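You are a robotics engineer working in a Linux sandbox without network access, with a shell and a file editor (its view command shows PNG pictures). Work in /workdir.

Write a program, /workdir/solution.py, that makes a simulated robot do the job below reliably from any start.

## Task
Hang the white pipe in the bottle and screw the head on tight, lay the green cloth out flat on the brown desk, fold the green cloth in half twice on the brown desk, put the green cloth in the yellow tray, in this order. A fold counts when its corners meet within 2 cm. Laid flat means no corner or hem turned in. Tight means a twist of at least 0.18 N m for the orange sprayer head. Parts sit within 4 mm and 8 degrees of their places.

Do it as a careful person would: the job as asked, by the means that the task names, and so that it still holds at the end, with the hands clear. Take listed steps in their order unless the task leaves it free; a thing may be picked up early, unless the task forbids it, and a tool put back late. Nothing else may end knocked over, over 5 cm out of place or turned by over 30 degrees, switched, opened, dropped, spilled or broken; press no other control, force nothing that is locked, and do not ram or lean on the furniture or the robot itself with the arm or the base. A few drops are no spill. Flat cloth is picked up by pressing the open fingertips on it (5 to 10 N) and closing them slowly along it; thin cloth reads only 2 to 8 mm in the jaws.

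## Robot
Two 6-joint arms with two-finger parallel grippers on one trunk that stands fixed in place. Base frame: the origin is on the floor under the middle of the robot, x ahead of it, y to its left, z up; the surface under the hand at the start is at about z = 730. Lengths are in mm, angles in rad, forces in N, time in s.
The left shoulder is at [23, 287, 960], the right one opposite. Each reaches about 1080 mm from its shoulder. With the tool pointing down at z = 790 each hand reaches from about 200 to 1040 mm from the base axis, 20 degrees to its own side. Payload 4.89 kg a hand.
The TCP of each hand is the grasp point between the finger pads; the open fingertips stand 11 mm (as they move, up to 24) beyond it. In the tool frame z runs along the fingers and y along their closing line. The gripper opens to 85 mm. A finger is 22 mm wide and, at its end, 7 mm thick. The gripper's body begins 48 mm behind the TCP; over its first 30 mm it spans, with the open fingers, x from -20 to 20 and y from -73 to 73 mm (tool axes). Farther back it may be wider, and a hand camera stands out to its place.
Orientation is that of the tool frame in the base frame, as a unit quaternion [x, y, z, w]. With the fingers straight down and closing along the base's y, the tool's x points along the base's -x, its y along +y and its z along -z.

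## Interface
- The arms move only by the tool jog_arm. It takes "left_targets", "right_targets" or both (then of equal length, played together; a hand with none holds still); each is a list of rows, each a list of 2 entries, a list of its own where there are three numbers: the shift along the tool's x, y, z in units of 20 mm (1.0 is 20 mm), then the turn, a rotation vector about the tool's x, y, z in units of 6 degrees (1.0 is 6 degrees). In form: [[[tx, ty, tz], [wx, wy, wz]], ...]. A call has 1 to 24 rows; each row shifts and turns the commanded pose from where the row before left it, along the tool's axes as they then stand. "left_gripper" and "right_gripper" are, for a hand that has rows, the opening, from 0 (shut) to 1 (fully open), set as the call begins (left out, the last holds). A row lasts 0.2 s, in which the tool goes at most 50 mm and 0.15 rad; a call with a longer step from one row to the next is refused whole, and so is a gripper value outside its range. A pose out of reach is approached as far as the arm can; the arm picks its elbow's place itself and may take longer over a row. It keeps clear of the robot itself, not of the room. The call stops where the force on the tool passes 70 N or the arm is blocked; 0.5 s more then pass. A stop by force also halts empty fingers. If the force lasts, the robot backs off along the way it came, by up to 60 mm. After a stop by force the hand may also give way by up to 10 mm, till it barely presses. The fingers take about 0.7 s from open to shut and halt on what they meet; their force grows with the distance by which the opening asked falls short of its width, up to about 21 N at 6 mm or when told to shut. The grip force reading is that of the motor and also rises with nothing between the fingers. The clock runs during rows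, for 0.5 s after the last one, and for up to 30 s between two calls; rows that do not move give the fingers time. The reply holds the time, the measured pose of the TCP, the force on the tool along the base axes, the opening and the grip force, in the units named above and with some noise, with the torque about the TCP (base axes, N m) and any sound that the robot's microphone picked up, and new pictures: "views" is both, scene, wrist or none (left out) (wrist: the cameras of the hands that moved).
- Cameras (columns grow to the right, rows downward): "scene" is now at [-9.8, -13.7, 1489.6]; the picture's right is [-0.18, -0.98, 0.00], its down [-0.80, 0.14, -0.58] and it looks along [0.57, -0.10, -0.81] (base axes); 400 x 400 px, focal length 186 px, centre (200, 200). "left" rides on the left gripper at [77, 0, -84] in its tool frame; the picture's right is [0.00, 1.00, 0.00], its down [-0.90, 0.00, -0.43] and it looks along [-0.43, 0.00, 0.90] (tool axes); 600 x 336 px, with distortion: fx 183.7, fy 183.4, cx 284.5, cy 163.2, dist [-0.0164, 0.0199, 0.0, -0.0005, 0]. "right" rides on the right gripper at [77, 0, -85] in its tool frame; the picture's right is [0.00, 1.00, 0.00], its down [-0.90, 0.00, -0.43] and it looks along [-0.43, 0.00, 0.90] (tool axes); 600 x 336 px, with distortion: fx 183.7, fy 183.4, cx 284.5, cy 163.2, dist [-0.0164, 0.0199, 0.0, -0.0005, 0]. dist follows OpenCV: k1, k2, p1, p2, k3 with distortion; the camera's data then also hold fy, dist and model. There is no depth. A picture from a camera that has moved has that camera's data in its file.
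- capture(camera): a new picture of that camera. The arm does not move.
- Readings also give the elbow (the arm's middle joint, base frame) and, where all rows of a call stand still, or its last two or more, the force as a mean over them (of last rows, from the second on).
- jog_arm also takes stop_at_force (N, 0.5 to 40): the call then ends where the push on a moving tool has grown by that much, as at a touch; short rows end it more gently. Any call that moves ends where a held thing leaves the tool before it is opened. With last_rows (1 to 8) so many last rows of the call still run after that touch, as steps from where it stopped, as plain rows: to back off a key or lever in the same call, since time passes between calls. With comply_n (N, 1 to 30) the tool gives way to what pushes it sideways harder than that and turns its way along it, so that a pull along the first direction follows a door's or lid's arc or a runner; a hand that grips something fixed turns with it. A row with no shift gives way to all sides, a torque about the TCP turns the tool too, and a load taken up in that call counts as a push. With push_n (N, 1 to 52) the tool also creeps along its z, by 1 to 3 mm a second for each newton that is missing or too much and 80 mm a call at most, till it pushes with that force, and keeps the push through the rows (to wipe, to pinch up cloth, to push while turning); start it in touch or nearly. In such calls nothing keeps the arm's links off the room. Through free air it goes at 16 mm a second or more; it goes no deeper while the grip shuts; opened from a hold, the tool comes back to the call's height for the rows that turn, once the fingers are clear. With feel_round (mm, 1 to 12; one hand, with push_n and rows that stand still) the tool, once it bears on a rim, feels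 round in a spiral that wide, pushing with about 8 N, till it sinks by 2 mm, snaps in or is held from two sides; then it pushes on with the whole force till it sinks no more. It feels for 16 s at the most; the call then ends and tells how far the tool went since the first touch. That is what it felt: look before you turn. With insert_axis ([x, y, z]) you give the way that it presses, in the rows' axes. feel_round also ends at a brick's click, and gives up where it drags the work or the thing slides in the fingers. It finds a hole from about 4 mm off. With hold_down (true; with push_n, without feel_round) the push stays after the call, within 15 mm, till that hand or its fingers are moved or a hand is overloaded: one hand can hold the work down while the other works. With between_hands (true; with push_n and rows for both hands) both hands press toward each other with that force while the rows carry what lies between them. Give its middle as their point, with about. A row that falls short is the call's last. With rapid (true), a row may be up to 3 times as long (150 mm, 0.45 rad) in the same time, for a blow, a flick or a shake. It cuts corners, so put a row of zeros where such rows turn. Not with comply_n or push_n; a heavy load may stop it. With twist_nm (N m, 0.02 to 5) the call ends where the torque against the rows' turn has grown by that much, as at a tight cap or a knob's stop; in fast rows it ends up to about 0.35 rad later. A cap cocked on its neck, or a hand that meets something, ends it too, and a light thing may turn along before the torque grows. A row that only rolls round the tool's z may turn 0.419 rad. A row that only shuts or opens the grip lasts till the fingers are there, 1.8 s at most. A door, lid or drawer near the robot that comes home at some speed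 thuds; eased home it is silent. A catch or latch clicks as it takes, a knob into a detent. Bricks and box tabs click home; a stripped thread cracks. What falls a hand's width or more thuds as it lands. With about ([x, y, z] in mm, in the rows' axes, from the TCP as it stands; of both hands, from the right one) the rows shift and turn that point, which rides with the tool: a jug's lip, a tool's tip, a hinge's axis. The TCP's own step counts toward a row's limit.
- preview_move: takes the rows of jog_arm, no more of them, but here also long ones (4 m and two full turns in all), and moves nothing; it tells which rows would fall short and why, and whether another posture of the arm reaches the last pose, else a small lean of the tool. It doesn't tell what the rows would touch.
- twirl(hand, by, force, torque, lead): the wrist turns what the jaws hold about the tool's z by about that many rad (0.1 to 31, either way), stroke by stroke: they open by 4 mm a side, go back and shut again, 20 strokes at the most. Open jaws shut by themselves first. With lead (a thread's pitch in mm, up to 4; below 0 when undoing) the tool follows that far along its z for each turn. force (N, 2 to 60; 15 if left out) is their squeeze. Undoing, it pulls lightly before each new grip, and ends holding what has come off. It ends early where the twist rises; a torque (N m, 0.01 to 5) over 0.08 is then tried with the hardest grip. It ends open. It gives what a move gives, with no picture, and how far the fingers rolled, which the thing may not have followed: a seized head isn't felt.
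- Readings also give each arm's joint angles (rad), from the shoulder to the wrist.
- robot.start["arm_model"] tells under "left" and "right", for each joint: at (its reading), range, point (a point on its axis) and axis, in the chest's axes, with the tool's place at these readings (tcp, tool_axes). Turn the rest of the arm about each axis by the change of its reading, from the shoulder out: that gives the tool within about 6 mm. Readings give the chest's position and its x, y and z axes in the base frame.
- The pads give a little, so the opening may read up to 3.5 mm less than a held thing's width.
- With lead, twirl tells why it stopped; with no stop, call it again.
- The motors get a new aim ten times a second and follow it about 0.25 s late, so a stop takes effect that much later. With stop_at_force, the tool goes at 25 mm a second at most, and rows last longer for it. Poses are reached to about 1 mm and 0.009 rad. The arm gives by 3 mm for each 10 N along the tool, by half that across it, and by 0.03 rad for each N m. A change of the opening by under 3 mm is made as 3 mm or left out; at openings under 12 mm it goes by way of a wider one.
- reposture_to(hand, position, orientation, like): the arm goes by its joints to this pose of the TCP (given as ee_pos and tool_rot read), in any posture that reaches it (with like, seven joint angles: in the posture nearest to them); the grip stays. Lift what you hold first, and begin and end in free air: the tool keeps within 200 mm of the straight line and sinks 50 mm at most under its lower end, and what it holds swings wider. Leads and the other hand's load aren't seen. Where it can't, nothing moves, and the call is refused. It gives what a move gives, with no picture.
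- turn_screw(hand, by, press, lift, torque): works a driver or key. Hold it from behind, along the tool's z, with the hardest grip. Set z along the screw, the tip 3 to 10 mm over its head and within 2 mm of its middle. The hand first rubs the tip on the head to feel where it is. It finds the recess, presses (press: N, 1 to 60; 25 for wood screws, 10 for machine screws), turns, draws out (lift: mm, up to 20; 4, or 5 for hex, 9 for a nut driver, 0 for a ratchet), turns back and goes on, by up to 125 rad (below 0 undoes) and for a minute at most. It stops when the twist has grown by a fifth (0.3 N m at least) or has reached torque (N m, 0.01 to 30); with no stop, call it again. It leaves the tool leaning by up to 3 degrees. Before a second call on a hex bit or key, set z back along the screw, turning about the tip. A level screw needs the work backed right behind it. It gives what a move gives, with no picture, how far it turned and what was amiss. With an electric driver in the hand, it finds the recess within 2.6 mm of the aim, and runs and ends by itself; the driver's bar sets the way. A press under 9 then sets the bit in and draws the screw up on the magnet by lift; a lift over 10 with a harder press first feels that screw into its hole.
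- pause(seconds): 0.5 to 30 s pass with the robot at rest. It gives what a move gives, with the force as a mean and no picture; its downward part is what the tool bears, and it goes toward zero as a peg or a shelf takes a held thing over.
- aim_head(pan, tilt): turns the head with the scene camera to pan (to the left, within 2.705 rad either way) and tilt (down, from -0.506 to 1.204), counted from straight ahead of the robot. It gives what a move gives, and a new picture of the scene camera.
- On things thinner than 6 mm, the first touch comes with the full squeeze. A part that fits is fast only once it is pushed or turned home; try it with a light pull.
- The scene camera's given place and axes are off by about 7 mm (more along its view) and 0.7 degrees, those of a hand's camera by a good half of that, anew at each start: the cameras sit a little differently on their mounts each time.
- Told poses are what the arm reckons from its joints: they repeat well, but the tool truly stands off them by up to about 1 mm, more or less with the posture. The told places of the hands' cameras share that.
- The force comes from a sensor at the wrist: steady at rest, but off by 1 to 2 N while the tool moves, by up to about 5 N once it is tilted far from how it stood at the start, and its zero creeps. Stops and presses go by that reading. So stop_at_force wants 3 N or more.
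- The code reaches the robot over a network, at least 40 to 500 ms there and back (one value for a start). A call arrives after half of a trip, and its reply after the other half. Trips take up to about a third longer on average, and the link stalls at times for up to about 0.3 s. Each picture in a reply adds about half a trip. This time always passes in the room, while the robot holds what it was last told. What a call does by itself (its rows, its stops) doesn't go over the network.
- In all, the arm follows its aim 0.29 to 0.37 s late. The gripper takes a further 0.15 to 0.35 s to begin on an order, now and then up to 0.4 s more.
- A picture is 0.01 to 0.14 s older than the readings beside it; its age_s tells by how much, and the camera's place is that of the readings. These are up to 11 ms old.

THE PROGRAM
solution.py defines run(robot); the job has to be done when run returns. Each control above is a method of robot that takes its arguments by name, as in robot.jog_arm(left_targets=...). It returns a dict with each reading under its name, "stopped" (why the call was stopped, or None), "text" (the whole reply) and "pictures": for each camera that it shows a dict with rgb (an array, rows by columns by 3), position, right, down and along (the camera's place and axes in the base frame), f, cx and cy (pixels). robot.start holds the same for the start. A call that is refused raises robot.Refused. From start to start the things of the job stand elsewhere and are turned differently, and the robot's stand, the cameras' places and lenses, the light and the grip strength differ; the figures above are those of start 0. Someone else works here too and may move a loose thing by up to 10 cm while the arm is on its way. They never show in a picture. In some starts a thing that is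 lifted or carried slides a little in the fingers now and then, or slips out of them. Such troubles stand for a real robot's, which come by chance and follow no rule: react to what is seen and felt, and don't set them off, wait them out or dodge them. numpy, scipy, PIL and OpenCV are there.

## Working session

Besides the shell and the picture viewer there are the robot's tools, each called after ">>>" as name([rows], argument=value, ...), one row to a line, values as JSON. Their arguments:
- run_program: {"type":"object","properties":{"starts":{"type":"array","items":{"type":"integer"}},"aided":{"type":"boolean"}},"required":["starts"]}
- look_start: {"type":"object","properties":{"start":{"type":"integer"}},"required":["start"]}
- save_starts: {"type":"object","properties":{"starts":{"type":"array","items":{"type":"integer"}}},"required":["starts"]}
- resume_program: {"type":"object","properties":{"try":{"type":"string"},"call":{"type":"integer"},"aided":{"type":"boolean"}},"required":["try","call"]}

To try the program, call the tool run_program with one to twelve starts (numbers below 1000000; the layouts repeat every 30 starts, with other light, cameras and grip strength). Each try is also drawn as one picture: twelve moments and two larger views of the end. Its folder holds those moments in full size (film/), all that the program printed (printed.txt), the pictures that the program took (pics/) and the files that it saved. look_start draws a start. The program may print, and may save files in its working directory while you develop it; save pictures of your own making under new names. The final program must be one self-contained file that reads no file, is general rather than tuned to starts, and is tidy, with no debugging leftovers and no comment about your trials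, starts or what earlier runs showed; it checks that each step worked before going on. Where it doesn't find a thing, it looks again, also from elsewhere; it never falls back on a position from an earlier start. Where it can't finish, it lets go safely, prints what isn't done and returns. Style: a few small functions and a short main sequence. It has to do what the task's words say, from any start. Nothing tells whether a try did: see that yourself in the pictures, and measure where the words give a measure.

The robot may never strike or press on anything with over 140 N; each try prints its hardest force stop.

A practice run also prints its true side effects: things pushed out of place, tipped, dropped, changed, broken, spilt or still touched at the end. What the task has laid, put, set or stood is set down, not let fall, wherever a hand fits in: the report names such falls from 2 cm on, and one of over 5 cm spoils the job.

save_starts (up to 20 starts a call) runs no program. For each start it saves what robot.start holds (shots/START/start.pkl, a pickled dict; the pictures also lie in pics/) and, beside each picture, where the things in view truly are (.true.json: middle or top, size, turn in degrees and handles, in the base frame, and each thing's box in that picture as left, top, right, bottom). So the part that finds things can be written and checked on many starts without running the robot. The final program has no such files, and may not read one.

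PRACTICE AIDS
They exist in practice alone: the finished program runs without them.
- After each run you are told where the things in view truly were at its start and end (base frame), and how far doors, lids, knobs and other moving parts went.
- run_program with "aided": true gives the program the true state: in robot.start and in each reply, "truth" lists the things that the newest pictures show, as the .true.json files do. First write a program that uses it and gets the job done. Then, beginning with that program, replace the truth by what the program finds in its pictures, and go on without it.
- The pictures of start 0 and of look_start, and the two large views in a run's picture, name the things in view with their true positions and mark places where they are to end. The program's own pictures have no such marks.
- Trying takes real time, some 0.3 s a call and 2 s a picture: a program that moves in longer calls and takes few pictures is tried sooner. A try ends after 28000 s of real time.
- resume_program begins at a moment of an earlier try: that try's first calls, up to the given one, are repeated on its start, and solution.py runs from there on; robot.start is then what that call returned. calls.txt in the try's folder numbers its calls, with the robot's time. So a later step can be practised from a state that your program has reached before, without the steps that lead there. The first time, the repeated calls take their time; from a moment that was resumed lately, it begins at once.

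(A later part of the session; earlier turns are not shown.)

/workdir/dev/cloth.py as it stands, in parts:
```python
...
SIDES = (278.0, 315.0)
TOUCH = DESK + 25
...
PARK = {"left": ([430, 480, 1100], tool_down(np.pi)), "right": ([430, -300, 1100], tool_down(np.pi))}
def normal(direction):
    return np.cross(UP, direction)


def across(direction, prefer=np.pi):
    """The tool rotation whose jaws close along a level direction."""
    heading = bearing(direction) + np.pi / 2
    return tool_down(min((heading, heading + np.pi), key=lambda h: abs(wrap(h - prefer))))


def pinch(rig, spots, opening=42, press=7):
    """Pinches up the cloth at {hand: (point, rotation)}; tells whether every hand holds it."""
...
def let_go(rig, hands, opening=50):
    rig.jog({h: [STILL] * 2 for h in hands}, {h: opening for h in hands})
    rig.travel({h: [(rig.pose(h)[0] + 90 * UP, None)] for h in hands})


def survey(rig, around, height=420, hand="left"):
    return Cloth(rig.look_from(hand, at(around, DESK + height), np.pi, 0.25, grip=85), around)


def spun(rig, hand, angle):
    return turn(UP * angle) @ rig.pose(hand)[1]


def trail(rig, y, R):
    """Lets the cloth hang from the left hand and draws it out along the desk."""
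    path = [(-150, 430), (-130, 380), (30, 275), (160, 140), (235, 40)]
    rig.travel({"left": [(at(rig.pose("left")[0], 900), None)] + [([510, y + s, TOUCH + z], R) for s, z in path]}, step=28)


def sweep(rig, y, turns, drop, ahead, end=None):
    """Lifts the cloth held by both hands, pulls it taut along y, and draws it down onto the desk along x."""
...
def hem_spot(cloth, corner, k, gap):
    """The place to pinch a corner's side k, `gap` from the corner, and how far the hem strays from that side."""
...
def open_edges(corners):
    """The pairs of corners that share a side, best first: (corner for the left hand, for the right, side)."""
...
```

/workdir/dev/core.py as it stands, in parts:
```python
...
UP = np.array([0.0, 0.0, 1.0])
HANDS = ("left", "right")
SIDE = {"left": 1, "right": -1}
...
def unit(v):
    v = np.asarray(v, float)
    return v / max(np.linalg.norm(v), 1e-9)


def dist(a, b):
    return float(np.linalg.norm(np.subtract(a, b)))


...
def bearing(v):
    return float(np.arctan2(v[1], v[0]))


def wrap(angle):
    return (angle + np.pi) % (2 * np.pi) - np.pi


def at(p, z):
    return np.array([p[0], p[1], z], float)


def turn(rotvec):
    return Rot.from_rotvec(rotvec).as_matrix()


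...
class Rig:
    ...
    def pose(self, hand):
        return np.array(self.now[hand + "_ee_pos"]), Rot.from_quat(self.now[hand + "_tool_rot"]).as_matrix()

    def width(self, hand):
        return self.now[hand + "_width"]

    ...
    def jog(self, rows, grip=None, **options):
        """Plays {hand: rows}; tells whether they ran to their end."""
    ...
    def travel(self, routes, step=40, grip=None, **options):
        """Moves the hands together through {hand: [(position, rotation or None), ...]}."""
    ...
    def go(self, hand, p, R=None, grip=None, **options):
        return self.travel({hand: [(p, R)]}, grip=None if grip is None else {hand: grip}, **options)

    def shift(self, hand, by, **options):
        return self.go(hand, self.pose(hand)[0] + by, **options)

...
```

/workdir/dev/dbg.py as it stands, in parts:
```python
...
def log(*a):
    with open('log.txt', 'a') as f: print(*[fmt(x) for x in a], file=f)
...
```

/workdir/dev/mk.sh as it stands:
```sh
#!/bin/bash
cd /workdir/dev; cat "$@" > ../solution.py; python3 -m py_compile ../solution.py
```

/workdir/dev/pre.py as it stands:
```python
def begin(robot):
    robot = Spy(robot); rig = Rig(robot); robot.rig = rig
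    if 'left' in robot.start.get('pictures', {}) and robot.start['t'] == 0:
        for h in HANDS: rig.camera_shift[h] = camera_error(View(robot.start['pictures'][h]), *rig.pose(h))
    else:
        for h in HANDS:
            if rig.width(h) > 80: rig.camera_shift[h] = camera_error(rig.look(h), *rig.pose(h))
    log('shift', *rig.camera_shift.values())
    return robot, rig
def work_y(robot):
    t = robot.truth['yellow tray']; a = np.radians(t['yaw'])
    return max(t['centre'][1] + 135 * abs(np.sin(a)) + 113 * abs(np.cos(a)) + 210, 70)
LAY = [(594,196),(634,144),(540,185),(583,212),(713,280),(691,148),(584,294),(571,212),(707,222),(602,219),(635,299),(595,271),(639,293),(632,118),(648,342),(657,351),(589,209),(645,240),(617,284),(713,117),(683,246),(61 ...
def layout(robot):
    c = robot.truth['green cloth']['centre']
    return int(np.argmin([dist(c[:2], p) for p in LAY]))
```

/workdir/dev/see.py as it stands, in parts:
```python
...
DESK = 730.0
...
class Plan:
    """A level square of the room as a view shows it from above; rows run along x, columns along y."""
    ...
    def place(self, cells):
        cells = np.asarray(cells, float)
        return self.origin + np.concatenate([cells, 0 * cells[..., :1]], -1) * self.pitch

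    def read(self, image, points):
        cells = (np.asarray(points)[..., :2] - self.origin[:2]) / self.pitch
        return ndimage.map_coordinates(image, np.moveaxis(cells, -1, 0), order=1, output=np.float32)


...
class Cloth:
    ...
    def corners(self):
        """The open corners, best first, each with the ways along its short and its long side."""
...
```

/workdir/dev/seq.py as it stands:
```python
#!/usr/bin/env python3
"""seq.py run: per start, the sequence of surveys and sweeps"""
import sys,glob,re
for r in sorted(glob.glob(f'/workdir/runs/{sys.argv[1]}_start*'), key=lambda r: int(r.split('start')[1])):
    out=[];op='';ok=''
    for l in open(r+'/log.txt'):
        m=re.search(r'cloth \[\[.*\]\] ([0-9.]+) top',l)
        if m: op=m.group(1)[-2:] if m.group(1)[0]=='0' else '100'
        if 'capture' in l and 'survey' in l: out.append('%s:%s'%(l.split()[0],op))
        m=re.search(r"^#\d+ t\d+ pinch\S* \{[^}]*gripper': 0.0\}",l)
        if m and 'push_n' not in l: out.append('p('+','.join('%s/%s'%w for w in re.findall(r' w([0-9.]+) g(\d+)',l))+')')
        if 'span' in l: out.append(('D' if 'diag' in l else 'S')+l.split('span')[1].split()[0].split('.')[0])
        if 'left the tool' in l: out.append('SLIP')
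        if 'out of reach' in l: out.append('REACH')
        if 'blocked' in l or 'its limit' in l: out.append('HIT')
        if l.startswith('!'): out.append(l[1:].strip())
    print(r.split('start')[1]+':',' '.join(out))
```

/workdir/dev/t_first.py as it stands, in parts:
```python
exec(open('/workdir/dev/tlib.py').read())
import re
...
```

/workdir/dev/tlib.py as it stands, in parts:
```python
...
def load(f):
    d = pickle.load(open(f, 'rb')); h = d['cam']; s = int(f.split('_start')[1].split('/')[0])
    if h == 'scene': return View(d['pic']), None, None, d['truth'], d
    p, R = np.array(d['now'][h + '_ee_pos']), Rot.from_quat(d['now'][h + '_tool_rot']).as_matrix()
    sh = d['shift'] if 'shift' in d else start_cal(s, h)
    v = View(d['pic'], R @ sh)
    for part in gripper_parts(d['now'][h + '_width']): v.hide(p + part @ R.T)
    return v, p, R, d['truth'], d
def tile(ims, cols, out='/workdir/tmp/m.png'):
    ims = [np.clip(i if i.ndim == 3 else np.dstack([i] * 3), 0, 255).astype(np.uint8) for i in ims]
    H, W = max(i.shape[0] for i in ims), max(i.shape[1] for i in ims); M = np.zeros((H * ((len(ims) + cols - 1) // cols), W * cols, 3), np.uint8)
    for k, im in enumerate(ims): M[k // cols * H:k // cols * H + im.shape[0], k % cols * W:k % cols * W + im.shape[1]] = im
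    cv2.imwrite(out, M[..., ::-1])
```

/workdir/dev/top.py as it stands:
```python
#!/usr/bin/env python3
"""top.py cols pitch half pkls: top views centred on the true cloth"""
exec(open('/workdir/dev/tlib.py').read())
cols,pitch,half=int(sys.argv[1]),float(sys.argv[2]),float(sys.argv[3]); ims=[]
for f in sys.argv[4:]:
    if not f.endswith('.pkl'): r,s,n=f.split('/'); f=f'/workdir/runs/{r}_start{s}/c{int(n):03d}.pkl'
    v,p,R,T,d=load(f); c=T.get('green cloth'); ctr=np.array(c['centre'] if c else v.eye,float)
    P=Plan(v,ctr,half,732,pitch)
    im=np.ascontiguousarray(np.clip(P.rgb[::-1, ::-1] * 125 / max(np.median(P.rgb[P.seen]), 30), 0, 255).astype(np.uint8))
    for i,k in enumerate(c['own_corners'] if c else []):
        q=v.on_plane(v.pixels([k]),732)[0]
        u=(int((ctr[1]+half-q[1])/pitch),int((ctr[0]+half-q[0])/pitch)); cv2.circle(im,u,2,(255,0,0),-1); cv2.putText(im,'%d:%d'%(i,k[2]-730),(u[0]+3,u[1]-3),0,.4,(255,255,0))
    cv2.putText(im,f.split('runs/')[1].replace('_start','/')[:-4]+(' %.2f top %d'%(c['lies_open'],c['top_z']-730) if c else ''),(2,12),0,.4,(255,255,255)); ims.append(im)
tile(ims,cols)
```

View /workdir/tmp/m.png

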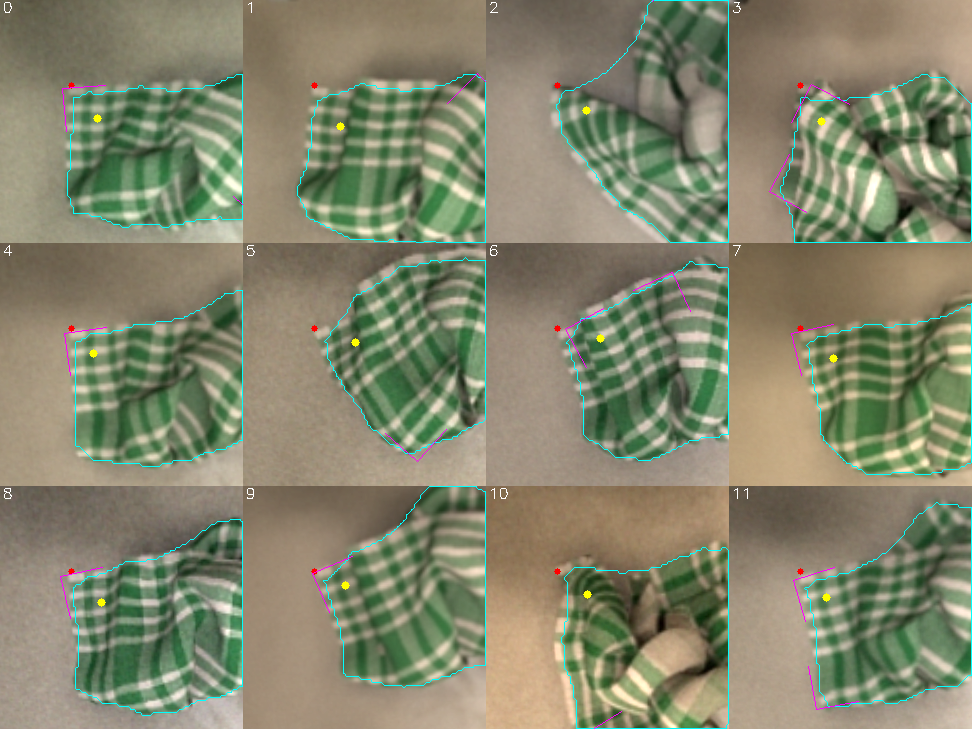

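```bash
cd /workdir/dev
cat > chain.py <<'EOF'
import numpy as np
def sim(rows, H, L=0.295, tau=0.1, drag=0.0, n=10):
    dt=0.002; l=L/n
    aim=np.vstack([[0,H],[0,H]+np.cumsum(rows,0)/1000]); T=np.arange(len(aim))*0.2
    x=np.array([[0,H-l*i] for i in range(n+1)],float); v=np.zeros_like(x); a=aim[0].copy(); h=a.copy(); out=[]
    for t in np.arange(0,T[-1]+.5,dt):
        g=np.array([np.interp(t,T,aim[:,k]) for k in (0,1)]); a+=(g-a)*dt/tau; h+=(a-h)*dt/tau
        v[:,1]-=9.81*dt
        tn=np.gradient(x,axis=0); tn/=np.linalg.norm(tn,axis=1)[:,None]; nr=tn[:,::-1]*[1,-1]; vn=(v*nr).sum(1)
        v-=drag*dt*(abs(vn)*vn)[:,None]*nr
        b=np.zeros_like(x); c=x[:-2]-2*x[1:-1]+x[2:]; b[:-2]-=c; b[1:-1]+=2*c; b[2:]-=c
        v+=b*dt*9.81*0.03**3/l**4
        p=x+v*dt; p[0]=h
        for _ in range(12):
            for o in (0,1):
                i=np.arange(o,n,2); d=p[i+1]-p[i]; m=np.linalg.norm(d,axis=1)[:,None]; e=d*(1-l/m); p[i]+=e/2; p[i+1]-=e/2
            p[0]=h
        v=(p-x)/dt; x=p
        d=x[-1]-x[-2]; ang=np.degrees(np.arctan2(-d[0],-d[1]))
        if x[-1,1]<0.01: return 't%.2f hand %4d %3d tip %4d ang %3d v %5.2f %5.2f'%(t,*h*1000,x[-1,0]*1000,ang,*v[-1])
    return 'none'
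C={'plain':[[140,-50],[100,-110],[80,-110],[40,-30]],
 'b2':[[-140,0],[-140,0],[140,-50],[105,-105],[80,-110],[40,-30]],
 'b2late':[[-140,0],[-140,0],[148,0],[105,-105],[80,-120],[40,-70]],
 'b2early':[[-140,0],[-140,-30],[120,-85],[105,-105],[80,-70],[40,-10]],
 'b1':[[-145,0],[140,-50],[105,-105],[80,-110],[40,-30]],
 'b2up':[[-140,0],[-130,60],[120,-85],[90,-120],[80,-120],[40,-30]],
 'f1b2':[[140,0],[0,0],[-148,0],[-148,0],[130,-70],[95,-115],[80,-100],[40,-10]],
 'f2b2':[[100,0],[140,0],[-148,0],[-148,0],[130,-70],[95,-115],[80,-100],[40,-10]],
 'b2stop':[[-148,0],[-148,0],[40,-140],[80,-120],[80,-30],[40,-10]]}
for k,r in C.items():
    print(k)
    for tau,dr in ((.06,0),(.12,0),(.12,3)): print('   ',tau,dr,sim(np.array(r,float),.335,tau=tau,drag=dr))
EOF
python3 chain.py
```

```text
plain
    0.06 0 t0.35 hand  152 260 tip   15 ang  55 v  0.50 -0.27
    0.12 0 t0.36 hand  103 287 tip    7 ang  28 v  0.25 -0.20
    0.12 3 t0.36 hand  102 288 tip    6 ang  26 v  0.22 -0.21
b2
    0.06 0 t0.95 hand  -23 159 tip -223 ang 103 v  1.37 -2.09
    0.12 0 t0.96 hand  -71 207 tip -278 ang  66 v  1.10 -1.19
    0.12 3 t0.92 hand  -90 227 tip -282 ang  57 v  0.61 -0.63
b2late
    0.06 0 t1.00 hand    3 180 tip -170 ang 113 v  1.60 -2.56
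    0.12 0 t1.01 hand  -45 230 tip -225 ang  64 v  1.47 -1.43
    0.12 3 t0.99 hand  -53 239 tip -232 ang  51 v  0.86 -0.84
b2early
    0.06 0 t0.51 hand -238 297 tip -207 ang -16 v -1.56 -0.53
    0.12 0 t0.57 hand -199 301 tip -177 ang -14 v -1.19 -0.34
    0.12 3 t0.59 hand -200 298 tip -154 ang -19 v -0.84 -0.37
b1
    0.06 0 t0.73 hand  102 170 tip  -81 ang 101 v  0.88 -1.56
    0.12 0 t0.71 hand   40 230 tip -140 ang  62 v  0.56 -0.67
    0.12 3 t0.67 hand   22 247 tip -138 ang  56 v  0.28 -0.32
b2up
    0.06 0 t0.94 hand  -52 176 tip -247 ang  95 v  1.37 -2.15
    0.12 0 t0.97 hand  -87 221 tip -280 ang  62 v  1.11 -1.25
    0.12 3 t0.94 hand -100 238 tip -279 ang  53 v  0.62 -0.74
f1b2
    0.06 0 t1.42 hand  109  99 tip  -22 ang 162 v  1.36 -2.92
    0.12 0 t1.41 hand   56 161 tip -171 ang  89 v  1.28 -1.81
    0.12 3 t1.31 hand   14 211 tip -191 ang  64 v  0.45 -0.55
f2b2
    0.06 0 t1.40 hand  201 108 tip  -49 ang 100 v  0.96 -2.29
    0.12 0 t1.07 hand   34 303 tip    6 ang  -4 v -2.53 -0.17
    0.12 3 t1.09 hand   36 299 tip   43 ang -24 v -1.32 -0.47
b2stop
    0.06 0 t0.54 hand -269 300 tip -271 ang  -5 v -1.61 -0.56
    0.12 0 t0.60 hand -231 303 tip -223 ang  -9 v -1.27 -0.41
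    0.12 3 t0.61 hand -234 298 tip -186 ang -18 v -0.83 -0.48
```

```bash
cd /workdir/dev && cat > e23.py <<'EOF'
def show(cs): log('corners', *[np.r_[c.fit * 100, c.place[:2], np.cross(*c.sides)[2]].round().astype(int) for c in cs])
def TK(robot): return np.array(robot.truth['green cloth']['own_corners'])
def which(robot, p): return int(np.argmin(np.linalg.norm(TK(robot)[:, :2] - p[:2], axis=1)))

def fling(rig, y, turns, length, ahead, V):
    poses = {h: rig.pose(h) for h in HANDS}
    middle = (poses["left"][0] + poses["right"][0]) / 2
    span, top = dist(poses["left"][0], poses["right"][0]), TOUCH + length + 30
    steps = np.array([[(-145, 0), (140, -50), (105, -105), (80, -110), (40, -30)], [(-100, 0), (-140, 0), (140, -50), (105, -105), (80, -110), (40, -30)]][V], float)
    steps[:, 1] *= (length - 5) / 295
    end = 740 if ahead > 0 else 380
    start = end - ahead * (steps[:, 0].sum() + 30)
    rig.travel({h: [(at(middle + (p - middle) * 0.95, TOUCH + length / 2), None), ([start, y + SIDE[h] * span * 0.46, top], turns[h])] for h, (p, R) in poses.items()}, step=25)
    rig.travel({h: [([start, y + SIDE[h] * 215, top], None)] for h in HANDS}, step=3, stop_at_force=3)
    half = dist(rig.pose("left")[0], rig.pose("right")[0]) / 2 - 3
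    rig.travel({h: [([start, y + SIDE[h] * half, top], None)] for h in HANDS})
    rig.jog({h: [[(rig.pose(h)[1].T @ [ahead * dx, 0, dz] / 20).tolist(), [0, 0, 0]] for dx, dz in steps] for h in HANDS}, rapid=True)
    rig.travel({h: [([end - ahead * 8, y + SIDE[h] * half, TOUCH + 8], None), ([end, y + SIDE[h] * half, TOUCH + 3], None)] for h in HANDS}, step=15)
    return 2 * half

def take_tip(rig, cloth):
    tip, inward = cloth.tip(unit([.4, 1, 0]))
    R = across(inward); spot = tip + 4 * inward
    rig.travel({'left': [(at(spot, 860), R), (at(spot, TOUCH + 15), R)]}, grip={'left': 0})
    rig.go('left', at(spot, TOUCH - 12), R, step=4, stop_at_force=4)
    rig.shift('left', -75 * inward, step=12, push_n=4)
    rig.shift('left', 60 * UP); tip = tip - 75 * inward
    cloth = survey(rig, tip + 40 * inward, 260); cs = cloth.corners(); show(cs)
    tip, inward = cloth.tip(-inward); spot = tip + 16 * inward
    for c in cs:
        if c.fit > 0.5 and dist(c.place, tip) < 30:
            inward = unit(sum(c.sides)); spot = c.place + 24 * inward; log('! clean%.2f' % c.fit); break
    if pinch(rig, {'left': (spot, across(inward))}):
        return inward

def unfurl(rig, y, cloth, V):
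    inward = take_tip(rig, cloth)
    if inward is None: return
    R0 = rig.pose('left')[1]
    facing = lambda d: turn(UP * wrap(bearing(d) - bearing(inward))) @ R0
    for d in (-Y, unit(-Y + 2 * X), unit(-Y - 2 * X)):
        trail(rig, y + 30, facing(d))
        if rig.width('left') < .4: return
        cloth = survey(rig, [510, y - 40, 0], 330, 'right')
        log('! off%d' % dist(TK(rig.robot)[3, :2], rig.pose('left')[0][:2]))
        cs = [c for c in cloth.corners() if dist(c.place[:2], rig.pose('left')[0][:2]) > 240]; show(cs)
        options = [(hem_spot(cloth, c, k, 70), c, k) for c in cs if c.fit > 0.5 for k in (0, 1)]
        options = sorted([o for o in options if o[0][1] < 14 and dist(o[0][0][:2], rig.pose('left')[0][:2]) > 200], key=lambda o: o[0][1])
        if options: break
        rig.go('right', *PARK['right'])
    if options:
        (p, stray), c, k = options[0]; e, n = c.sides[k], c.sides[1 - k]; log('! hem%d/%d' % (which(rig.robot, c.place), k))
        p = p + 4 * n
        spin = wrap(bearing(Y) - bearing(n + 0.5 * e)); ahead = np.sign((turn(UP * spin) @ e)[0])
    else:
        tip, n = cloth.tip(-Y); e = normal(n); p = tip + 45 * n; spin = wrap(bearing(Y) - bearing(n)); ahead = 1; log('! tip')
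    if not pinch(rig, {'right': (p, across(e))}): return
    log('diag span', sweep(rig, y, {'left': facing(-Y), 'right': spun(rig, 'right', spin)}, 240, ahead, 560 + ahead * 140))
    let_go(rig, ['right'])
    if rig.width('left') < .4: return
    cloth = survey(rig, [530, y - 50, 0], 400, 'right')
    A = at(rig.pose('left')[0], DESK); cs = cloth.corners(); show(cs)
    options = [(c, k) for c in cs if c.fit > 0.55 for k in (0, 1) if c.sides[k] @ unit(A - c.place) > 0.85 and -90 < dist(A, c.place) - SIDES[k] < 5]
    if not options: return log('! noB')
    c, k = options[0]; e, n = c.sides[k], c.sides[1 - k]; log('! B%d/%d' % (which(rig.robot, c.place), k))
    if not pinch(rig, {'right': (c.place + 19 * e + 18 * n, across(n))}): return
    spin = wrap(bearing(Y) - bearing(e)); ahead = -np.sign((turn(UP * spin) @ n)[0])
    log('span', fling(rig, y, {'left': facing(-Y - ahead * X), 'right': spun(rig, 'right', spin)}, SIDES[1 - k] - 15, ahead, V), 'k', k, 'ahead', ahead)
    return ahead

def spread(rig, y, a, b, k, V):
    if all(pinch(rig, {h: (c.place + 19 * c.sides[k] + 18 * c.sides[1 - k], across(c.sides[1 - k], SIDE[h] * np.pi / 2))}) for h, c in zip(HANDS, (a, b))):
        spins = {h: wrap(bearing(-SIDE[h] * Y) - bearing(c.sides[k])) for h, c in zip(HANDS, (a, b))}
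        ahead = -np.sign((turn(UP * spins['left']) @ a.sides[1 - k])[0])
        log('span', fling(rig, y, {h: spun(rig, h, spins[h]) for h in HANDS}, SIDES[1 - k] - 15, ahead, V), 'k', k, 'ahead', ahead)
        return ahead

def run(robot):
    robot, rig = begin(robot); y = work_y(robot); V = layout(robot) % 2; log('! V%d' % V)
    cloth = survey(rig, np.array(robot.truth['green cloth']['centre']), 280); ahead = None
    for n in range(3):
        cs = cloth.corners(); show(cs); edges = open_edges(cs)
        if edges and n:
            ahead = spread(rig, y, *min(edges, key=lambda e: (ahead or 0) * (e[0].place[0] + e[1].place[0])), V)
        else:
            ahead = unfurl(rig, y, cloth, V)
        let_go(rig, HANDS); rig.go('right', *PARK['right'])
        cloth = survey(rig, [530, y, 0], 440)
EOF
./mk.sh core.py see.py cloth.py dbg.py pre.py e23.py
```

```text
(no output)
```

>>> run_program(starts=[0,1,2,3,4,5,6,7,8,9,10,11], aided=true)

```text
start 0: the program ran to its end; ended at 196 s after 77 calls; force stops 0; side effects: none; picture: runs/030_start0/film.png
truly, at the start (base frame, mm): small bottle middle [513.0, -252.0, 809.0], turned 88.0 degrees; suction pipe middle [563.0, -395.0, 741.0], turned 88.0 degrees; orange sprayer head middle [613.0, -270.0, 764.0], turned 88.0 degrees; green cloth middle [594.0, 196.0, 753.0], its own corners [[619.0, 189.0, 734.0], [629.0, 97.0, 747.0], [576.0, 127.0, 737.0], [641.0, 296.0, 732.0]], 19% lying open; brown desk top [613.0, -95.0, 730.0], turned -90.0 degrees; round tray top [566.0, -333.0, 734.0], turned 88.0 degrees; yellow tray middle [566.0, -333.0, 756.0], turned 88.0 degrees
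truly, at the end (base frame, mm): small bottle middle [513.0, -252.0, 809.0], turned 88.0 degrees; suction pipe middle [563.0, -395.0, 741.0], turned 88.0 degrees; orange sprayer head middle [613.0, -270.0, 764.0], turned 88.0 degrees; green cloth middle [487.0, 78.0, 732.0], its own corners [[349.0, -77.0, 731.0], [623.0, -75.0, 732.0], [621.0, 238.0, 731.0], [352.0, 217.0, 731.0]], 95% lying open; brown desk top [613.0, -95.0, 730.0], turned -90.0 degrees; round tray top [566.0, -333.0, 734.0], turned 88.0 degrees; yellow tray middle [566.0, -333.0, 756.0], turned 88.0 degrees

start 1: the program ran to its end; ended at 215 s after 77 calls; force stops 0; side effects: none; picture: runs/030_start1/film.png
truly, at the start (base frame, mm): small bottle middle [596.0, -223.0, 809.0], turned 64.0 degrees; suction pipe middle [582.0, -373.0, 741.0], turned 64.0 degrees; orange sprayer head middle [679.0, -281.0, 764.0], turned 64.0 degrees; green cloth middle [634.0, 144.0, 752.0], its own corners [[660.0, 129.0, 731.0], [658.0, 44.0, 746.0], [577.0, 119.0, 761.0], [695.0, 241.0, 732.0]], 22% lying open; brown desk top [713.0, -145.0, 730.0], turned -90.0 degrees; round tray top [610.0, -319.0, 734.0], turned 64.0 degrees; yellow tray middle [610.0, -319.0, 756.0], turned 64.0 degrees
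truly, at the end (base frame, mm): small bottle middle [596.0, -223.0, 809.0], turned 64.0 degrees; suction pipe middle [582.0, -373.0, 741.0], turned 64.0 degrees; orange sprayer head middle [679.0, -281.0, 764.0], turned 64.0 degrees; green cloth middle [495.0, 87.0, 731.0], its own corners [[367.0, -78.0, 737.0], [635.0, -60.0, 736.0], [621.0, 255.0, 731.0], [354.0, 218.0, 731.0]], 98% lying open; brown desk top [713.0, -145.0, 730.0], turned -90.0 degrees; round tray top [610.0, -319.0, 734.0], turned 64.0 degrees; yellow tray middle [610.0, -319.0, 756.0], turned 64.0 degrees

start 2: the program ran to its end; ended at 225 s after 87 calls; force stops 0; side effects: none; picture: runs/030_start2/film.png
truly, at the start (base frame, mm): small bottle middle [401.0, -266.0, 809.0], turned 163.0 degrees; suction pipe middle [552.0, -256.0, 741.0], turned 163.0 degrees; orange sprayer head middle [446.0, -175.0, 764.0], turned 163.0 degrees; green cloth middle [540.0, 185.0, 749.0], its own corners [[590.0, 203.0, 732.0], [637.0, 119.0, 758.0], [498.0, 191.0, 731.0], [552.0, 293.0, 738.0]], 27% lying open; brown desk top [613.0, -45.0, 730.0], turned -90.0 degrees; round tray top [494.0, -237.0, 734.0], turned 163.0 degrees; yellow tray middle [494.0, -237.0, 756.0], turned 163.0 degrees
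truly, at the end (base frame, mm): small bottle middle [401.0, -266.0, 809.0], turned 163.0 degrees; suction pipe middle [552.0, -256.0, 741.0], turned 163.0 degrees; orange sprayer head middle [446.0, -175.0, 764.0], turned 163.0 degrees; green cloth middle [632.0, 124.0, 732.0], its own corners [[735.0, -30.0, 731.0], [498.0, -29.0, 731.0], [500.0, 285.0, 735.0], [756.0, 275.0, 731.0]], 96% lying open; brown desk top [613.0, -45.0, 730.0], turned -90.0 degrees; round tray top [494.0, -237.0, 734.0], turned 163.0 degrees; yellow tray middle [494.0, -237.0, 756.0], turned 163.0 degrees

start 3: the program ran to its end; ended at 183 s after 77 calls; force stops 0; side effects: none; picture: runs/030_start3/film.png
truly, at the start (base frame, mm): small bottle middle [558.0, -317.0, 809.0], turned 136.0 degrees; suction pipe middle [698.0, -375.0, 741.0], turned 136.0 degrees; orange sprayer head middle [639.0, -255.0, 764.0], turned 136.0 degrees; green cloth middle [583.0, 212.0, 752.0], its own corners [[627.0, 196.0, 731.0], [616.0, 111.0, 741.0], [529.0, 259.0, 733.0], [650.0, 283.0, 731.0]], 23% lying open; brown desk top [663.0, -95.0, 730.0], turned -90.0 degrees; round tray top [654.0, -332.0, 734.0], turned 136.0 degrees; yellow tray middle [654.0, -332.0, 756.0], turned 136.0 degrees
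truly, at the end (base frame, mm): small bottle middle [558.0, -317.0, 809.0], turned 136.0 degrees; suction pipe middle [698.0, -375.0, 741.0], turned 136.0 degrees; orange sprayer head middle [639.0, -255.0, 764.0], turned 136.0 degrees; green cloth middle [483.0, 81.0, 732.0], its own corners [[358.0, -78.0, 731.0], [620.0, -60.0, 742.0], [610.0, 247.0, 731.0], [353.0, 231.0, 736.0]], 96% lying open; brown desk top [663.0, -95.0, 730.0], turned -90.0 degrees; round tray top [654.0, -332.0, 734.0], turned 136.0 degrees; yellow tray middle [654.0, -332.0, 756.0], turned 136.0 degrees

start 4: the program ran to its end; ended at 221 s after 79 calls; force stops 0; side effects: none; picture: runs/030_start4/film.png
truly, at the start (base frame, mm): small bottle middle [617.0, -131.0, 809.0], turned 142.0 degrees; suction pipe middle [762.0, -175.0, 741.0], turned 142.0 degrees; orange sprayer head middle [690.0, -62.0, 764.0], turned 142.0 degrees; green cloth middle [713.0, 280.0, 752.0], its own corners [[749.0, 276.0, 732.0], [725.0, 177.0, 756.0], [671.0, 238.0, 731.0], [751.0, 386.0, 732.0]], 20% lying open; brown desk top [713.0, 5.0, 730.0], turned -90.0 degrees; round tray top [714.0, -137.0, 734.0], turned 142.0 degrees; yellow tray middle [714.0, -137.0, 756.0], turned 142.0 degrees
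truly, at the end (base frame, mm): small bottle middle [617.0, -131.0, 809.0], turned 142.0 degrees; suction pipe middle [762.0, -175.0, 741.0], turned 142.0 degrees; orange sprayer head middle [690.0, -62.0, 764.0], turned 142.0 degrees; green cloth middle [487.0, 255.0, 732.0], its own corners [[354.0, 96.0, 731.0], [618.0, 99.0, 735.0], [624.0, 415.0, 731.0], [372.0, 398.0, 731.0]], 99% lying open; brown desk top [713.0, 5.0, 730.0], turned -90.0 degrees; round tray top [714.0, -137.0, 734.0], turned 142.0 degrees

start 5: the program ran to its end; ended at 192 s after 77 calls; force stops 0; side effects: none; picture: runs/030_start5/film.png
truly, at the start (base frame, mm): small bottle middle [686.0, -351.0, 809.0], turned -155.0 degrees; suction pipe middle [792.0, -243.0, 741.0], turned -155.0 degrees; orange sprayer head middle [658.0, -254.0, 764.0], turned -155.0 degrees; green cloth middle [691.0, 148.0, 754.0], its own corners [[717.0, 156.0, 735.0], [756.0, 76.0, 739.0], [649.0, 138.0, 787.0], [696.0, 270.0, 731.0]], 23% lying open; brown desk top [713.0, -145.0, 730.0], turned -90.0 degrees; round tray top [736.0, -268.0, 734.0], turned -155.0 degrees; yellow tray middle [736.0, -268.0, 756.0], turned -155.0 degrees
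truly, at the end (base frame, mm): small bottle middle [686.0, -351.0, 809.0], turned -155.0 degrees; suction pipe middle [792.0, -243.0, 741.0], turned -155.0 degrees; orange sprayer head middle [658.0, -254.0, 764.0], turned -155.0 degrees; green cloth middle [480.0, 114.0, 732.0], its own corners [[341.0, -28.0, 731.0], [603.0, -48.0, 732.0], [623.0, 267.0, 731.0], [354.0, 268.0, 732.0]], 96% lying open; brown desk top [713.0, -145.0, 730.0], turned -90.0 degrees; round tray top [736.0, -268.0, 734.0], turned -155.0 degrees

start 6: the program ran to its end; ended at 216 s after 77 calls; force stops 0; side effects: none; picture: runs/030_start6/film.png
truly, at the start (base frame, mm): small bottle middle [437.0, -352.0, 809.0], turned -162.0 degrees; suction pipe middle [555.0, -257.0, 741.0], turned -162.0 degrees; orange sprayer head middle [421.0, -253.0, 764.0], turned -162.0 degrees; green cloth middle [584.0, 294.0, 752.0], its own corners [[612.0, 296.0, 731.0], [642.0, 221.0, 745.0], [592.0, 204.0, 731.0], [602.0, 397.0, 731.0]], 20% lying open; brown desk top [613.0, -45.0, 730.0], turned -90.0 degrees; round tray top [496.0, -275.0, 734.0], turned -162.0 degrees; yellow tray middle [496.0, -275.0, 756.0], turned -162.0 degrees
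truly, at the end (base frame, mm): small bottle middle [437.0, -352.0, 809.0], turned -162.0 degrees; suction pipe middle [555.0, -257.0, 741.0], turned -162.0 degrees; orange sprayer head middle [421.0, -253.0, 764.0], turned -162.0 degrees; green cloth middle [475.0, 103.0, 732.0], its own corners [[351.0, -64.0, 731.0], [619.0, -44.0, 736.0], [597.0, 274.0, 731.0], [345.0, 246.0, 734.0]], 96% lying open; brown desk top [613.0, -45.0, 730.0], turned -90.0 degrees; round tray top [496.0, -275.0, 734.0], turned -162.0 degrees; yellow tray middle [496.0, -275.0, 756.0], turned -162.0 degrees

start 7: the program ran to its end; ended at 213 s after 82 calls; force stops 0; side effects: none; picture: runs/030_start7/film.png
truly, at the start (base frame, mm): small bottle middle [754.0, -464.0, 809.0], turned -93.0 degrees; suction pipe middle [706.0, -320.0, 741.0], turned -93.0 degrees; orange sprayer head middle [654.0, -444.0, 764.0], turned -93.0 degrees; green cloth middle [571.0, 212.0, 749.0], its own corners [[601.0, 203.0, 731.0], [627.0, 126.0, 739.0], [527.0, 196.0, 766.0], [609.0, 335.0, 732.0]], 23% lying open; brown desk top [663.0, -45.0, 730.0], turned -90.0 degrees; round tray top [702.0, -382.0, 734.0], turned -93.0 degrees; yellow tray middle [702.0, -382.0, 756.0], turned -93.0 degrees
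truly, at the end (base frame, mm): small bottle middle [754.0, -464.0, 809.0], turned -93.0 degrees; suction pipe middle [706.0, -320.0, 741.0], turned -93.0 degrees; orange sprayer head middle [654.0, -444.0, 764.0], turned -93.0 degrees; green cloth middle [619.0, 66.0, 733.0], its own corners [[457.0, 199.0, 731.0], [474.0, -75.0, 731.0], [763.0, -62.0, 731.0], [754.0, 202.0, 731.0]], 92% lying open; brown desk top [663.0, -45.0, 730.0], turned -90.0 degrees; round tray top [702.0, -382.0, 734.0], turned -93.0 degrees

start 8: the program ran to its end; ended at 195 s after 77 calls; force stops 0; side effects: none; picture: runs/030_start8/film.png
truly, at the start (base frame, mm): small bottle middle [666.0, -435.0, 809.0], turned -93.0 degrees; suction pipe middle [618.0, -291.0, 741.0], turned -93.0 degrees; orange sprayer head middle [567.0, -415.0, 764.0], turned -93.0 degrees; green cloth middle [707.0, 222.0, 753.0], its own corners [[738.0, 220.0, 731.0], [760.0, 141.0, 742.0], [659.0, 180.0, 755.0], [739.0, 330.0, 732.0]], 21% lying open; brown desk top [713.0, -45.0, 730.0], turned -90.0 degrees; round tray top [615.0, -352.0, 734.0], turned -93.0 degrees; yellow tray middle [615.0, -352.0, 756.0], turned -93.0 degrees
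truly, at the end (base frame, mm): small bottle middle [666.0, -435.0, 809.0], turned -93.0 degrees; suction pipe middle [618.0, -291.0, 741.0], turned -93.0 degrees; orange sprayer head middle [567.0, -415.0, 764.0], turned -93.0 degrees; green cloth middle [477.0, 84.0, 732.0], its own corners [[356.0, -81.0, 743.0], [619.0, -62.0, 731.0], [600.0, 253.0, 731.0], [355.0, 221.0, 731.0]], 96% lying open; brown desk top [713.0, -45.0, 730.0], turned -90.0 degrees; round tray top [615.0, -352.0, 734.0], turned -93.0 degrees; yellow tray middle [615.0, -352.0, 756.0], turned -93.0 degrees

start 9: the program ran to its end; ended at 287 s after 115 calls; force stops 0; side effects: none; picture: runs/030_start9/film.png
truly, at the start (base frame, mm): small bottle middle [610.0, -424.0, 809.0], turned 165.0 degrees; suction pipe middle [761.0, -408.0, 741.0], turned 165.0 degrees; orange sprayer head middle [650.0, -331.0, 764.0], turned 165.0 degrees; green cloth middle [602.0, 219.0, 749.0], its own corners [[633.0, 225.0, 731.0], [660.0, 147.0, 740.0], [547.0, 193.0, 748.0], [613.0, 328.0, 731.0]], 22% lying open; brown desk top [613.0, -45.0, 730.0], turned -90.0 degrees; round tray top [701.0, -391.0, 734.0], turned 165.0 degrees; yellow tray middle [701.0, -391.0, 756.0], turned 165.0 degrees
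truly, at the end (base frame, mm): small bottle middle [610.0, -424.0, 809.0], turned 165.0 degrees; suction pipe middle [761.0, -408.0, 741.0], turned 165.0 degrees; orange sprayer head middle [650.0, -331.0, 764.0], turned 165.0 degrees; green cloth middle [607.0, 71.0, 732.0], its own corners [[448.0, 205.0, 731.0], [466.0, -46.0, 731.0], [759.0, -62.0, 742.0], [757.0, 204.0, 731.0]], 97% lying open; brown desk top [613.0, -45.0, 730.0], turned -90.0 degrees; round tray top [701.0, -391.0, 734.0], turned 165.0 degrees

start 10: the program ran to its end; ended at 227 s after 82 calls; force stops 0; side effects: none; picture: runs/030_start10/film.png
truly, at the start (base frame, mm): small bottle middle [440.0, -398.0, 809.0], turned 150.0 degrees; suction pipe middle [590.0, -422.0, 741.0], turned 150.0 degrees; orange sprayer head middle [504.0, -319.0, 764.0], turned 150.0 degrees; green cloth middle [635.0, 299.0, 753.0], its own corners [[689.0, 287.0, 731.0], [678.0, 206.0, 761.0], [588.0, 329.0, 731.0], [693.0, 385.0, 735.0]], 25% lying open; brown desk top [663.0, 5.0, 730.0], turned -90.0 degrees; round tray top [537.0, -391.0, 734.0], turned 150.0 degrees; yellow tray middle [537.0, -391.0, 756.0], turned 150.0 degrees
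truly, at the end (base frame, mm): small bottle middle [440.0, -398.0, 809.0], turned 150.0 degrees; suction pipe middle [590.0, -422.0, 741.0], turned 150.0 degrees; orange sprayer head middle [504.0, -319.0, 764.0], turned 150.0 degrees; green cloth middle [507.0, 80.0, 732.0], its own corners [[648.0, -69.0, 731.0], [380.0, -80.0, 734.0], [371.0, 234.0, 731.0], [623.0, 235.0, 731.0]], 97% lying open; brown desk top [663.0, 5.0, 730.0], turned -90.0 degrees; round tray top [537.0, -391.0, 734.0], turned 150.0 degrees; yellow tray middle [537.0, -391.0, 756.0], turned 150.0 degrees

start 11: the program ran to its end; ended at 231 s after 85 calls; force stops 0; side effects: none; picture: runs/030_start11/film.png
truly, at the start (base frame, mm): small bottle middle [690.0, -290.0, 809.0], turned -34.0 degrees; suction pipe middle [542.0, -256.0, 741.0], turned -34.0 degrees; orange sprayer head middle [622.0, -364.0, 764.0], turned -34.0 degrees; green cloth middle [595.0, 271.0, 751.0], its own corners [[631.0, 279.0, 733.0], [664.0, 188.0, 757.0], [587.0, 191.0, 731.0], [611.0, 375.0, 732.0]], 21% lying open; brown desk top [663.0, 5.0, 730.0], turned -90.0 degrees; round tray top [593.0, -291.0, 734.0], turned -34.0 degrees; yellow tray middle [593.0, -291.0, 756.0], turned -34.0 degrees
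truly, at the end (base frame, mm): small bottle middle [690.0, -290.0, 809.0], turned -34.0 degrees; suction pipe middle [542.0, -256.0, 741.0], turned -34.0 degrees; orange sprayer head middle [622.0, -364.0, 764.0], turned -34.0 degrees; green cloth middle [435.0, 109.0, 736.0], its own corners [[481.0, 15.0, 731.0], [532.0, 266.0, 733.0], [475.0, 209.0, 740.0], [390.0, -38.0, 765.0]], 53% lying open; brown desk top [663.0, 5.0, 730.0], turned -90.0 degrees; round tray top [593.0, -291.0, 734.0], turned -34.0 degrees; yellow tray middle [593.0, -291.0, 756.0], turned -34.0 degrees
```

```bash
cd /workdir/dev; python3 seq.py 030 | cut -c1-600; cat > ends.py <<'EOF'
#!/usr/bin/env python3
"""ends.py run cols pitch half [starts]: the left camera's surveys from high up (after sweeps)"""
import sys,glob,pickle,os,subprocess
fs=[]
for r in sorted(glob.glob(f'/workdir/runs/{sys.argv[1]}_start*'), key=lambda r: int(r.split('start')[1])):
    if len(sys.argv)>5 and r.split('start')[1] not in sys.argv[5].split(','): continue
    for f in sorted(glob.glob(r+'/c*.pkl')):
        d=pickle.load(open(f,'rb'))
        if d['cam']=='left' and 'green cloth' in d['truth'] and d['truth']['green cloth']['lies_open']>float(os.environ.get('MIN',.8)): fs.append(f)
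subprocess.run(['python3','/workdir/dev/top.py',*sys.argv[2:5],*fs])
EOF
python3 ends.py 030 6 1.75 185
```

```text
0: V0 #2:19 #8:25 clean0.65 p(2.8/7) #16:49 off1 hem0/0 p(2.5/21) D357 #27:49 B0/1 p(2.8/21) S263 #41:97 p(2.8/21) p(2.8/4) S282 #59:98 p(2.5/21) p(2.5/21) S284 #77:95
1: V1 #2:22 #8:28 clean0.83 p(2.9/9) #16:52 off4 hem1/1 p(2.3/37) D326 #27:72 B0/1 p(2.3/37) S249 #41:97 p(2.3/37) p(2.9/8) S277 #59:98 p(2.0/37) p(2.0/8) S287 #77:98
2: V0 #2:27 #8:34 p(3.2/9) #16:49 off3 #21:34 off3 #26:52 off4 hem0/0 p(2.6/35) D330 #37:35 B0/1 p(2.9/9) S250 #51:88 p(2.6/35) p(2.9/12) S285 #69:97 p(2.9/34) p(1.3/8) SLIP S276 #87:96
3: V1 #2:23 #8:31 clean0.69 p(2.1/30) #16:49 off6 hem1/1 p(2.1/33) D352 #27:69 B0/1 p(2.3/33) S276 #41:92 p(2.3/33) p(2.3/33) S221 #59:94 p(2.3/33) p(2.7/4) S288 #77:96
4: V0 #2:20 #8:26 clean0.83 p(2.4/22) #16:48 off2 hem1/0 p(3.2/3) D344 #27:52 B0/1 p(2.4/22) REACH S262 #42:98 p(2.8/7) p(2.8/22) S279 #60:100 p(2.4/22) p(2.4/22) REACH S266 #79:99
5: V1 #2:23 #8:27 clean0.79 p(2.4/24) #16:43 off6 hem1/1 p(2.9/11) D267 #27:46 B0/1 p(2.9/24) S248 #41:94 p(2.4/24) SLIP p(2.4/10) S281 #59:93 p(2.4/23) p(2.9/4) S273 #77:96
6: V0 #2:20 #8:26 clean0.78 p(2.4/7) #16:53 off6 hem1/1 p(2.9/5) D336 #27:75 B0/1 p(2.4/22) S270 #41:99 p(2.9/7) p(2.9/22) S280 #59:94 p(2.4/22) p(2.9/14) S291 #77:96
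7: V1 #2:23 #8:28 clean0.78 p(2.5/24) #16:45 off5 #21:36 off7 hem1/1 p(2.9/6) D281 #32:76 B2/0 p(2.5/24) S228 #46:100 p(2.5/24) p(2.9/4) S253 #64:94 p(2.9/7) p(2.5/24) S237 #82:92
8: V0 #2:21 #8:26 clean0.85 p(2.3/30) #16:41 off6 hem1/1 p(2.7/14) D282 #27:45 B0/1 p(2.3/30) S259 #41:97 p(2.3/30) p(2.3/30) S278 #59:93 p(2.7/10) p(2.3/30) S284 #77:96
9: V1 #2:22 #8:25 clean0.87 p(2.7/6) #16:40 off7 #21:40 off7 hem0/0 p(2.7/5) D270 #32:69 noB #37:71 #43:74 p(2.4/28) #51:33 off41 hem1/0 p(3.3/3) D263 #62:69 B1/1 p(2.4/27) S339 #76:49 #82:55 clean0.66 p(2.4/28) #90:73 off7 hem1/0 p(2.7/5) D345 #101:69 B2/0 p(2.4/28) S232 #115:97
10: V0 #2:25 #8:27 p(3.2/31) #16:46 off16 #21:41 off16 #26:45 off14 hem1/0 p(6.4/25) D324 #37:33 B0/1 p(2.4/31) S260 #51:87 p(2.4/31) p(2.8/14) S279 #69:95 p(2.4/31) p(0.0/25) SLIP #82:97
11: V1 #2:21 #8:26 clean0.81 p(2.8/6) #16:40 off7 #21:42 off6 hem1/0 p(3.1/2) D300 #32:52 noB #37:52 #43:55 clean0.65 p(3.1/23) #51:35 off12 hem1/1 p(7.3/3) SLIP D298 #62:51 noB #67:52 p(2.8/23) p(3.1/22) S252 #85:53
```

View /workdir/tmp/m.png

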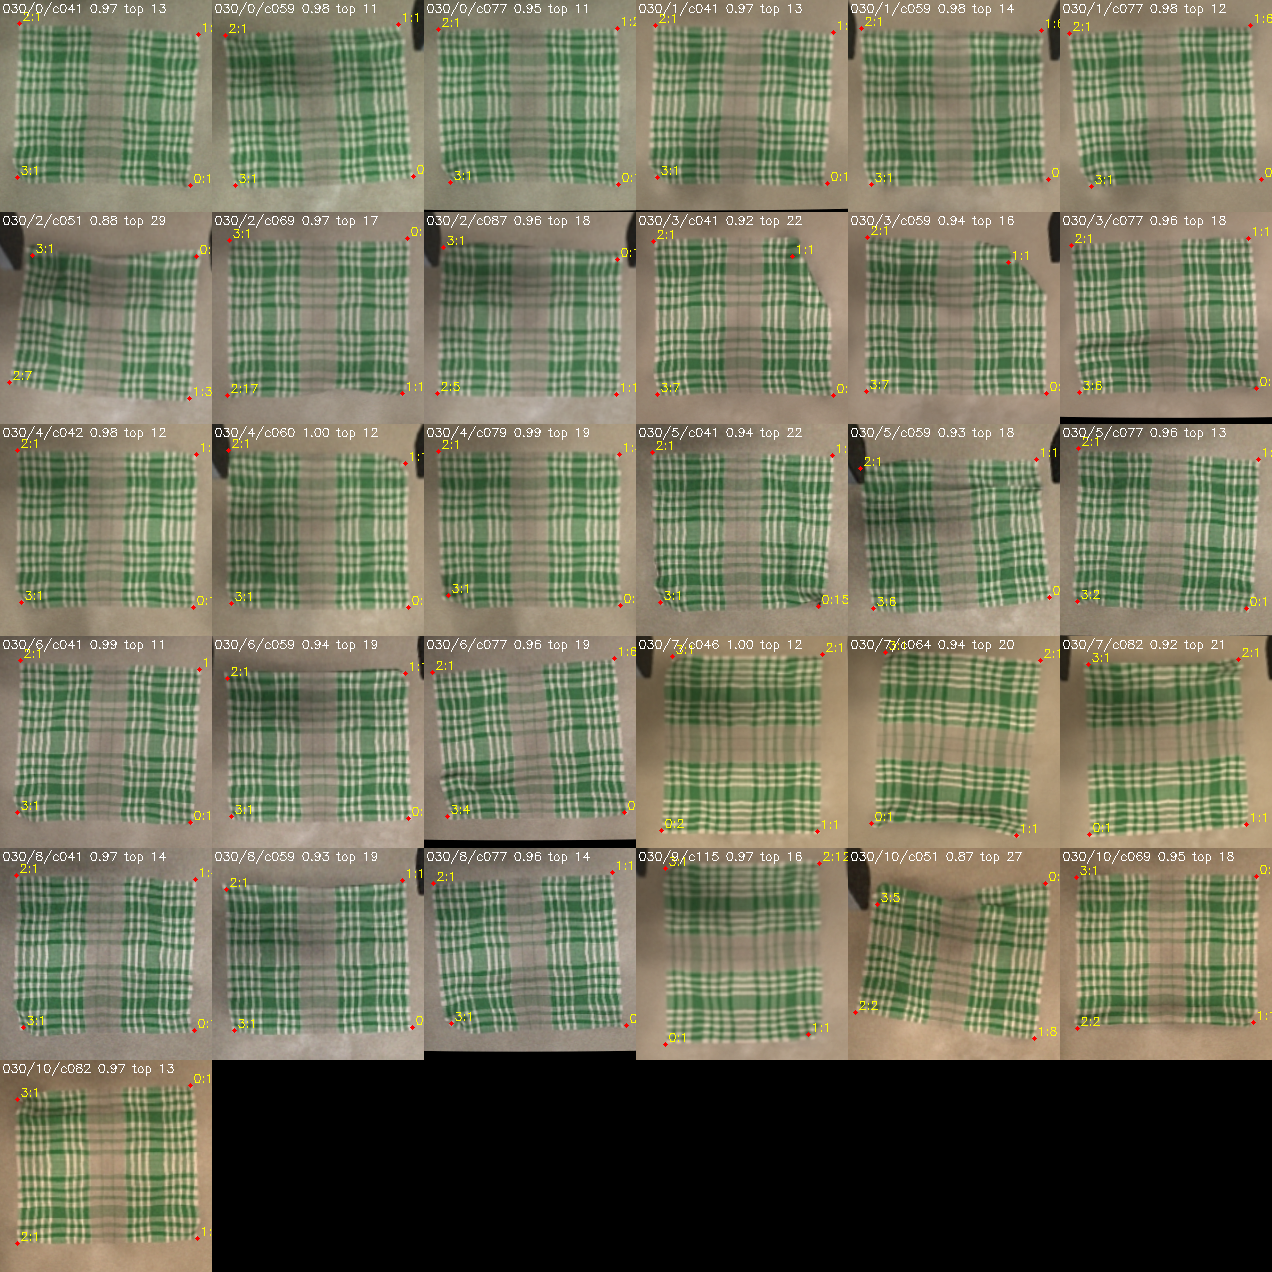

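```bash
cd /workdir/dev
cat > zc.py <<'EOF'
#!/usr/bin/env python3
"""zc.py cols half run/start/call:corner ... zoom on corners"""
exec(open('/workdir/dev/tlib.py').read())
ims=[]; half=float(sys.argv[2])
for a in sys.argv[3:]:
    f,i=a.split(':'); r,s,n=f.split('/'); v,p,R,T,d=load(f'/workdir/runs/{r}_start{s}/c{int(n):03d}.pkl'); K=np.array(T['green cloth']['own_corners']); i=int(i)
    ctr=K[i]+unit(K.mean(0)-K[i])*20; pitch=half/75
    Q=Plan(v,ctr,half,732,pitch); im=np.ascontiguousarray(np.clip(Q.rgb[::-1, ::-1] * 125 / np.median(Q.rgb[Q.seen]), 0, 255).astype(np.uint8))
    cv2.circle(im,(int((ctr[1]+half-K[i][1])/pitch),int((ctr[0]+half-K[i][0])/pitch)),2,(255,0,0),-1)
    cv2.putText(im,a[4:]+' z%d'%(K[i][2]-730),(2,12),0,.4,(255,255,255)); cv2.putText(im,'%d %d'%(dist(K[i],K[i-1]),dist(K[i],K[i-3])),(2,145),0,.4,(255,255,255)); ims.append(im)
tile(ims,int(sys.argv[1]))
EOF
python3 zc.py 7 55 030/0/41:3 030/0/59:3 030/0/77:3 030/1/41:3 030/1/59:3 030/1/77:3 030/4/42:3 030/4/60:3 030/4/79:3 030/8/41:3 030/8/59:3 030/8/77:3 030/5/41:3 030/5/41:0 030/5/77:3 030/6/41:3 030/6/77:3 030/10/51:3 030/10/69:3 030/10/82:3 030/2/51:3 030/2/69:3 030/2/87:3 030/7/46:3 030/7/82:2 030/9/115:3 030/3/41:3 030/3/77:3
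```

```text
(no output)
```

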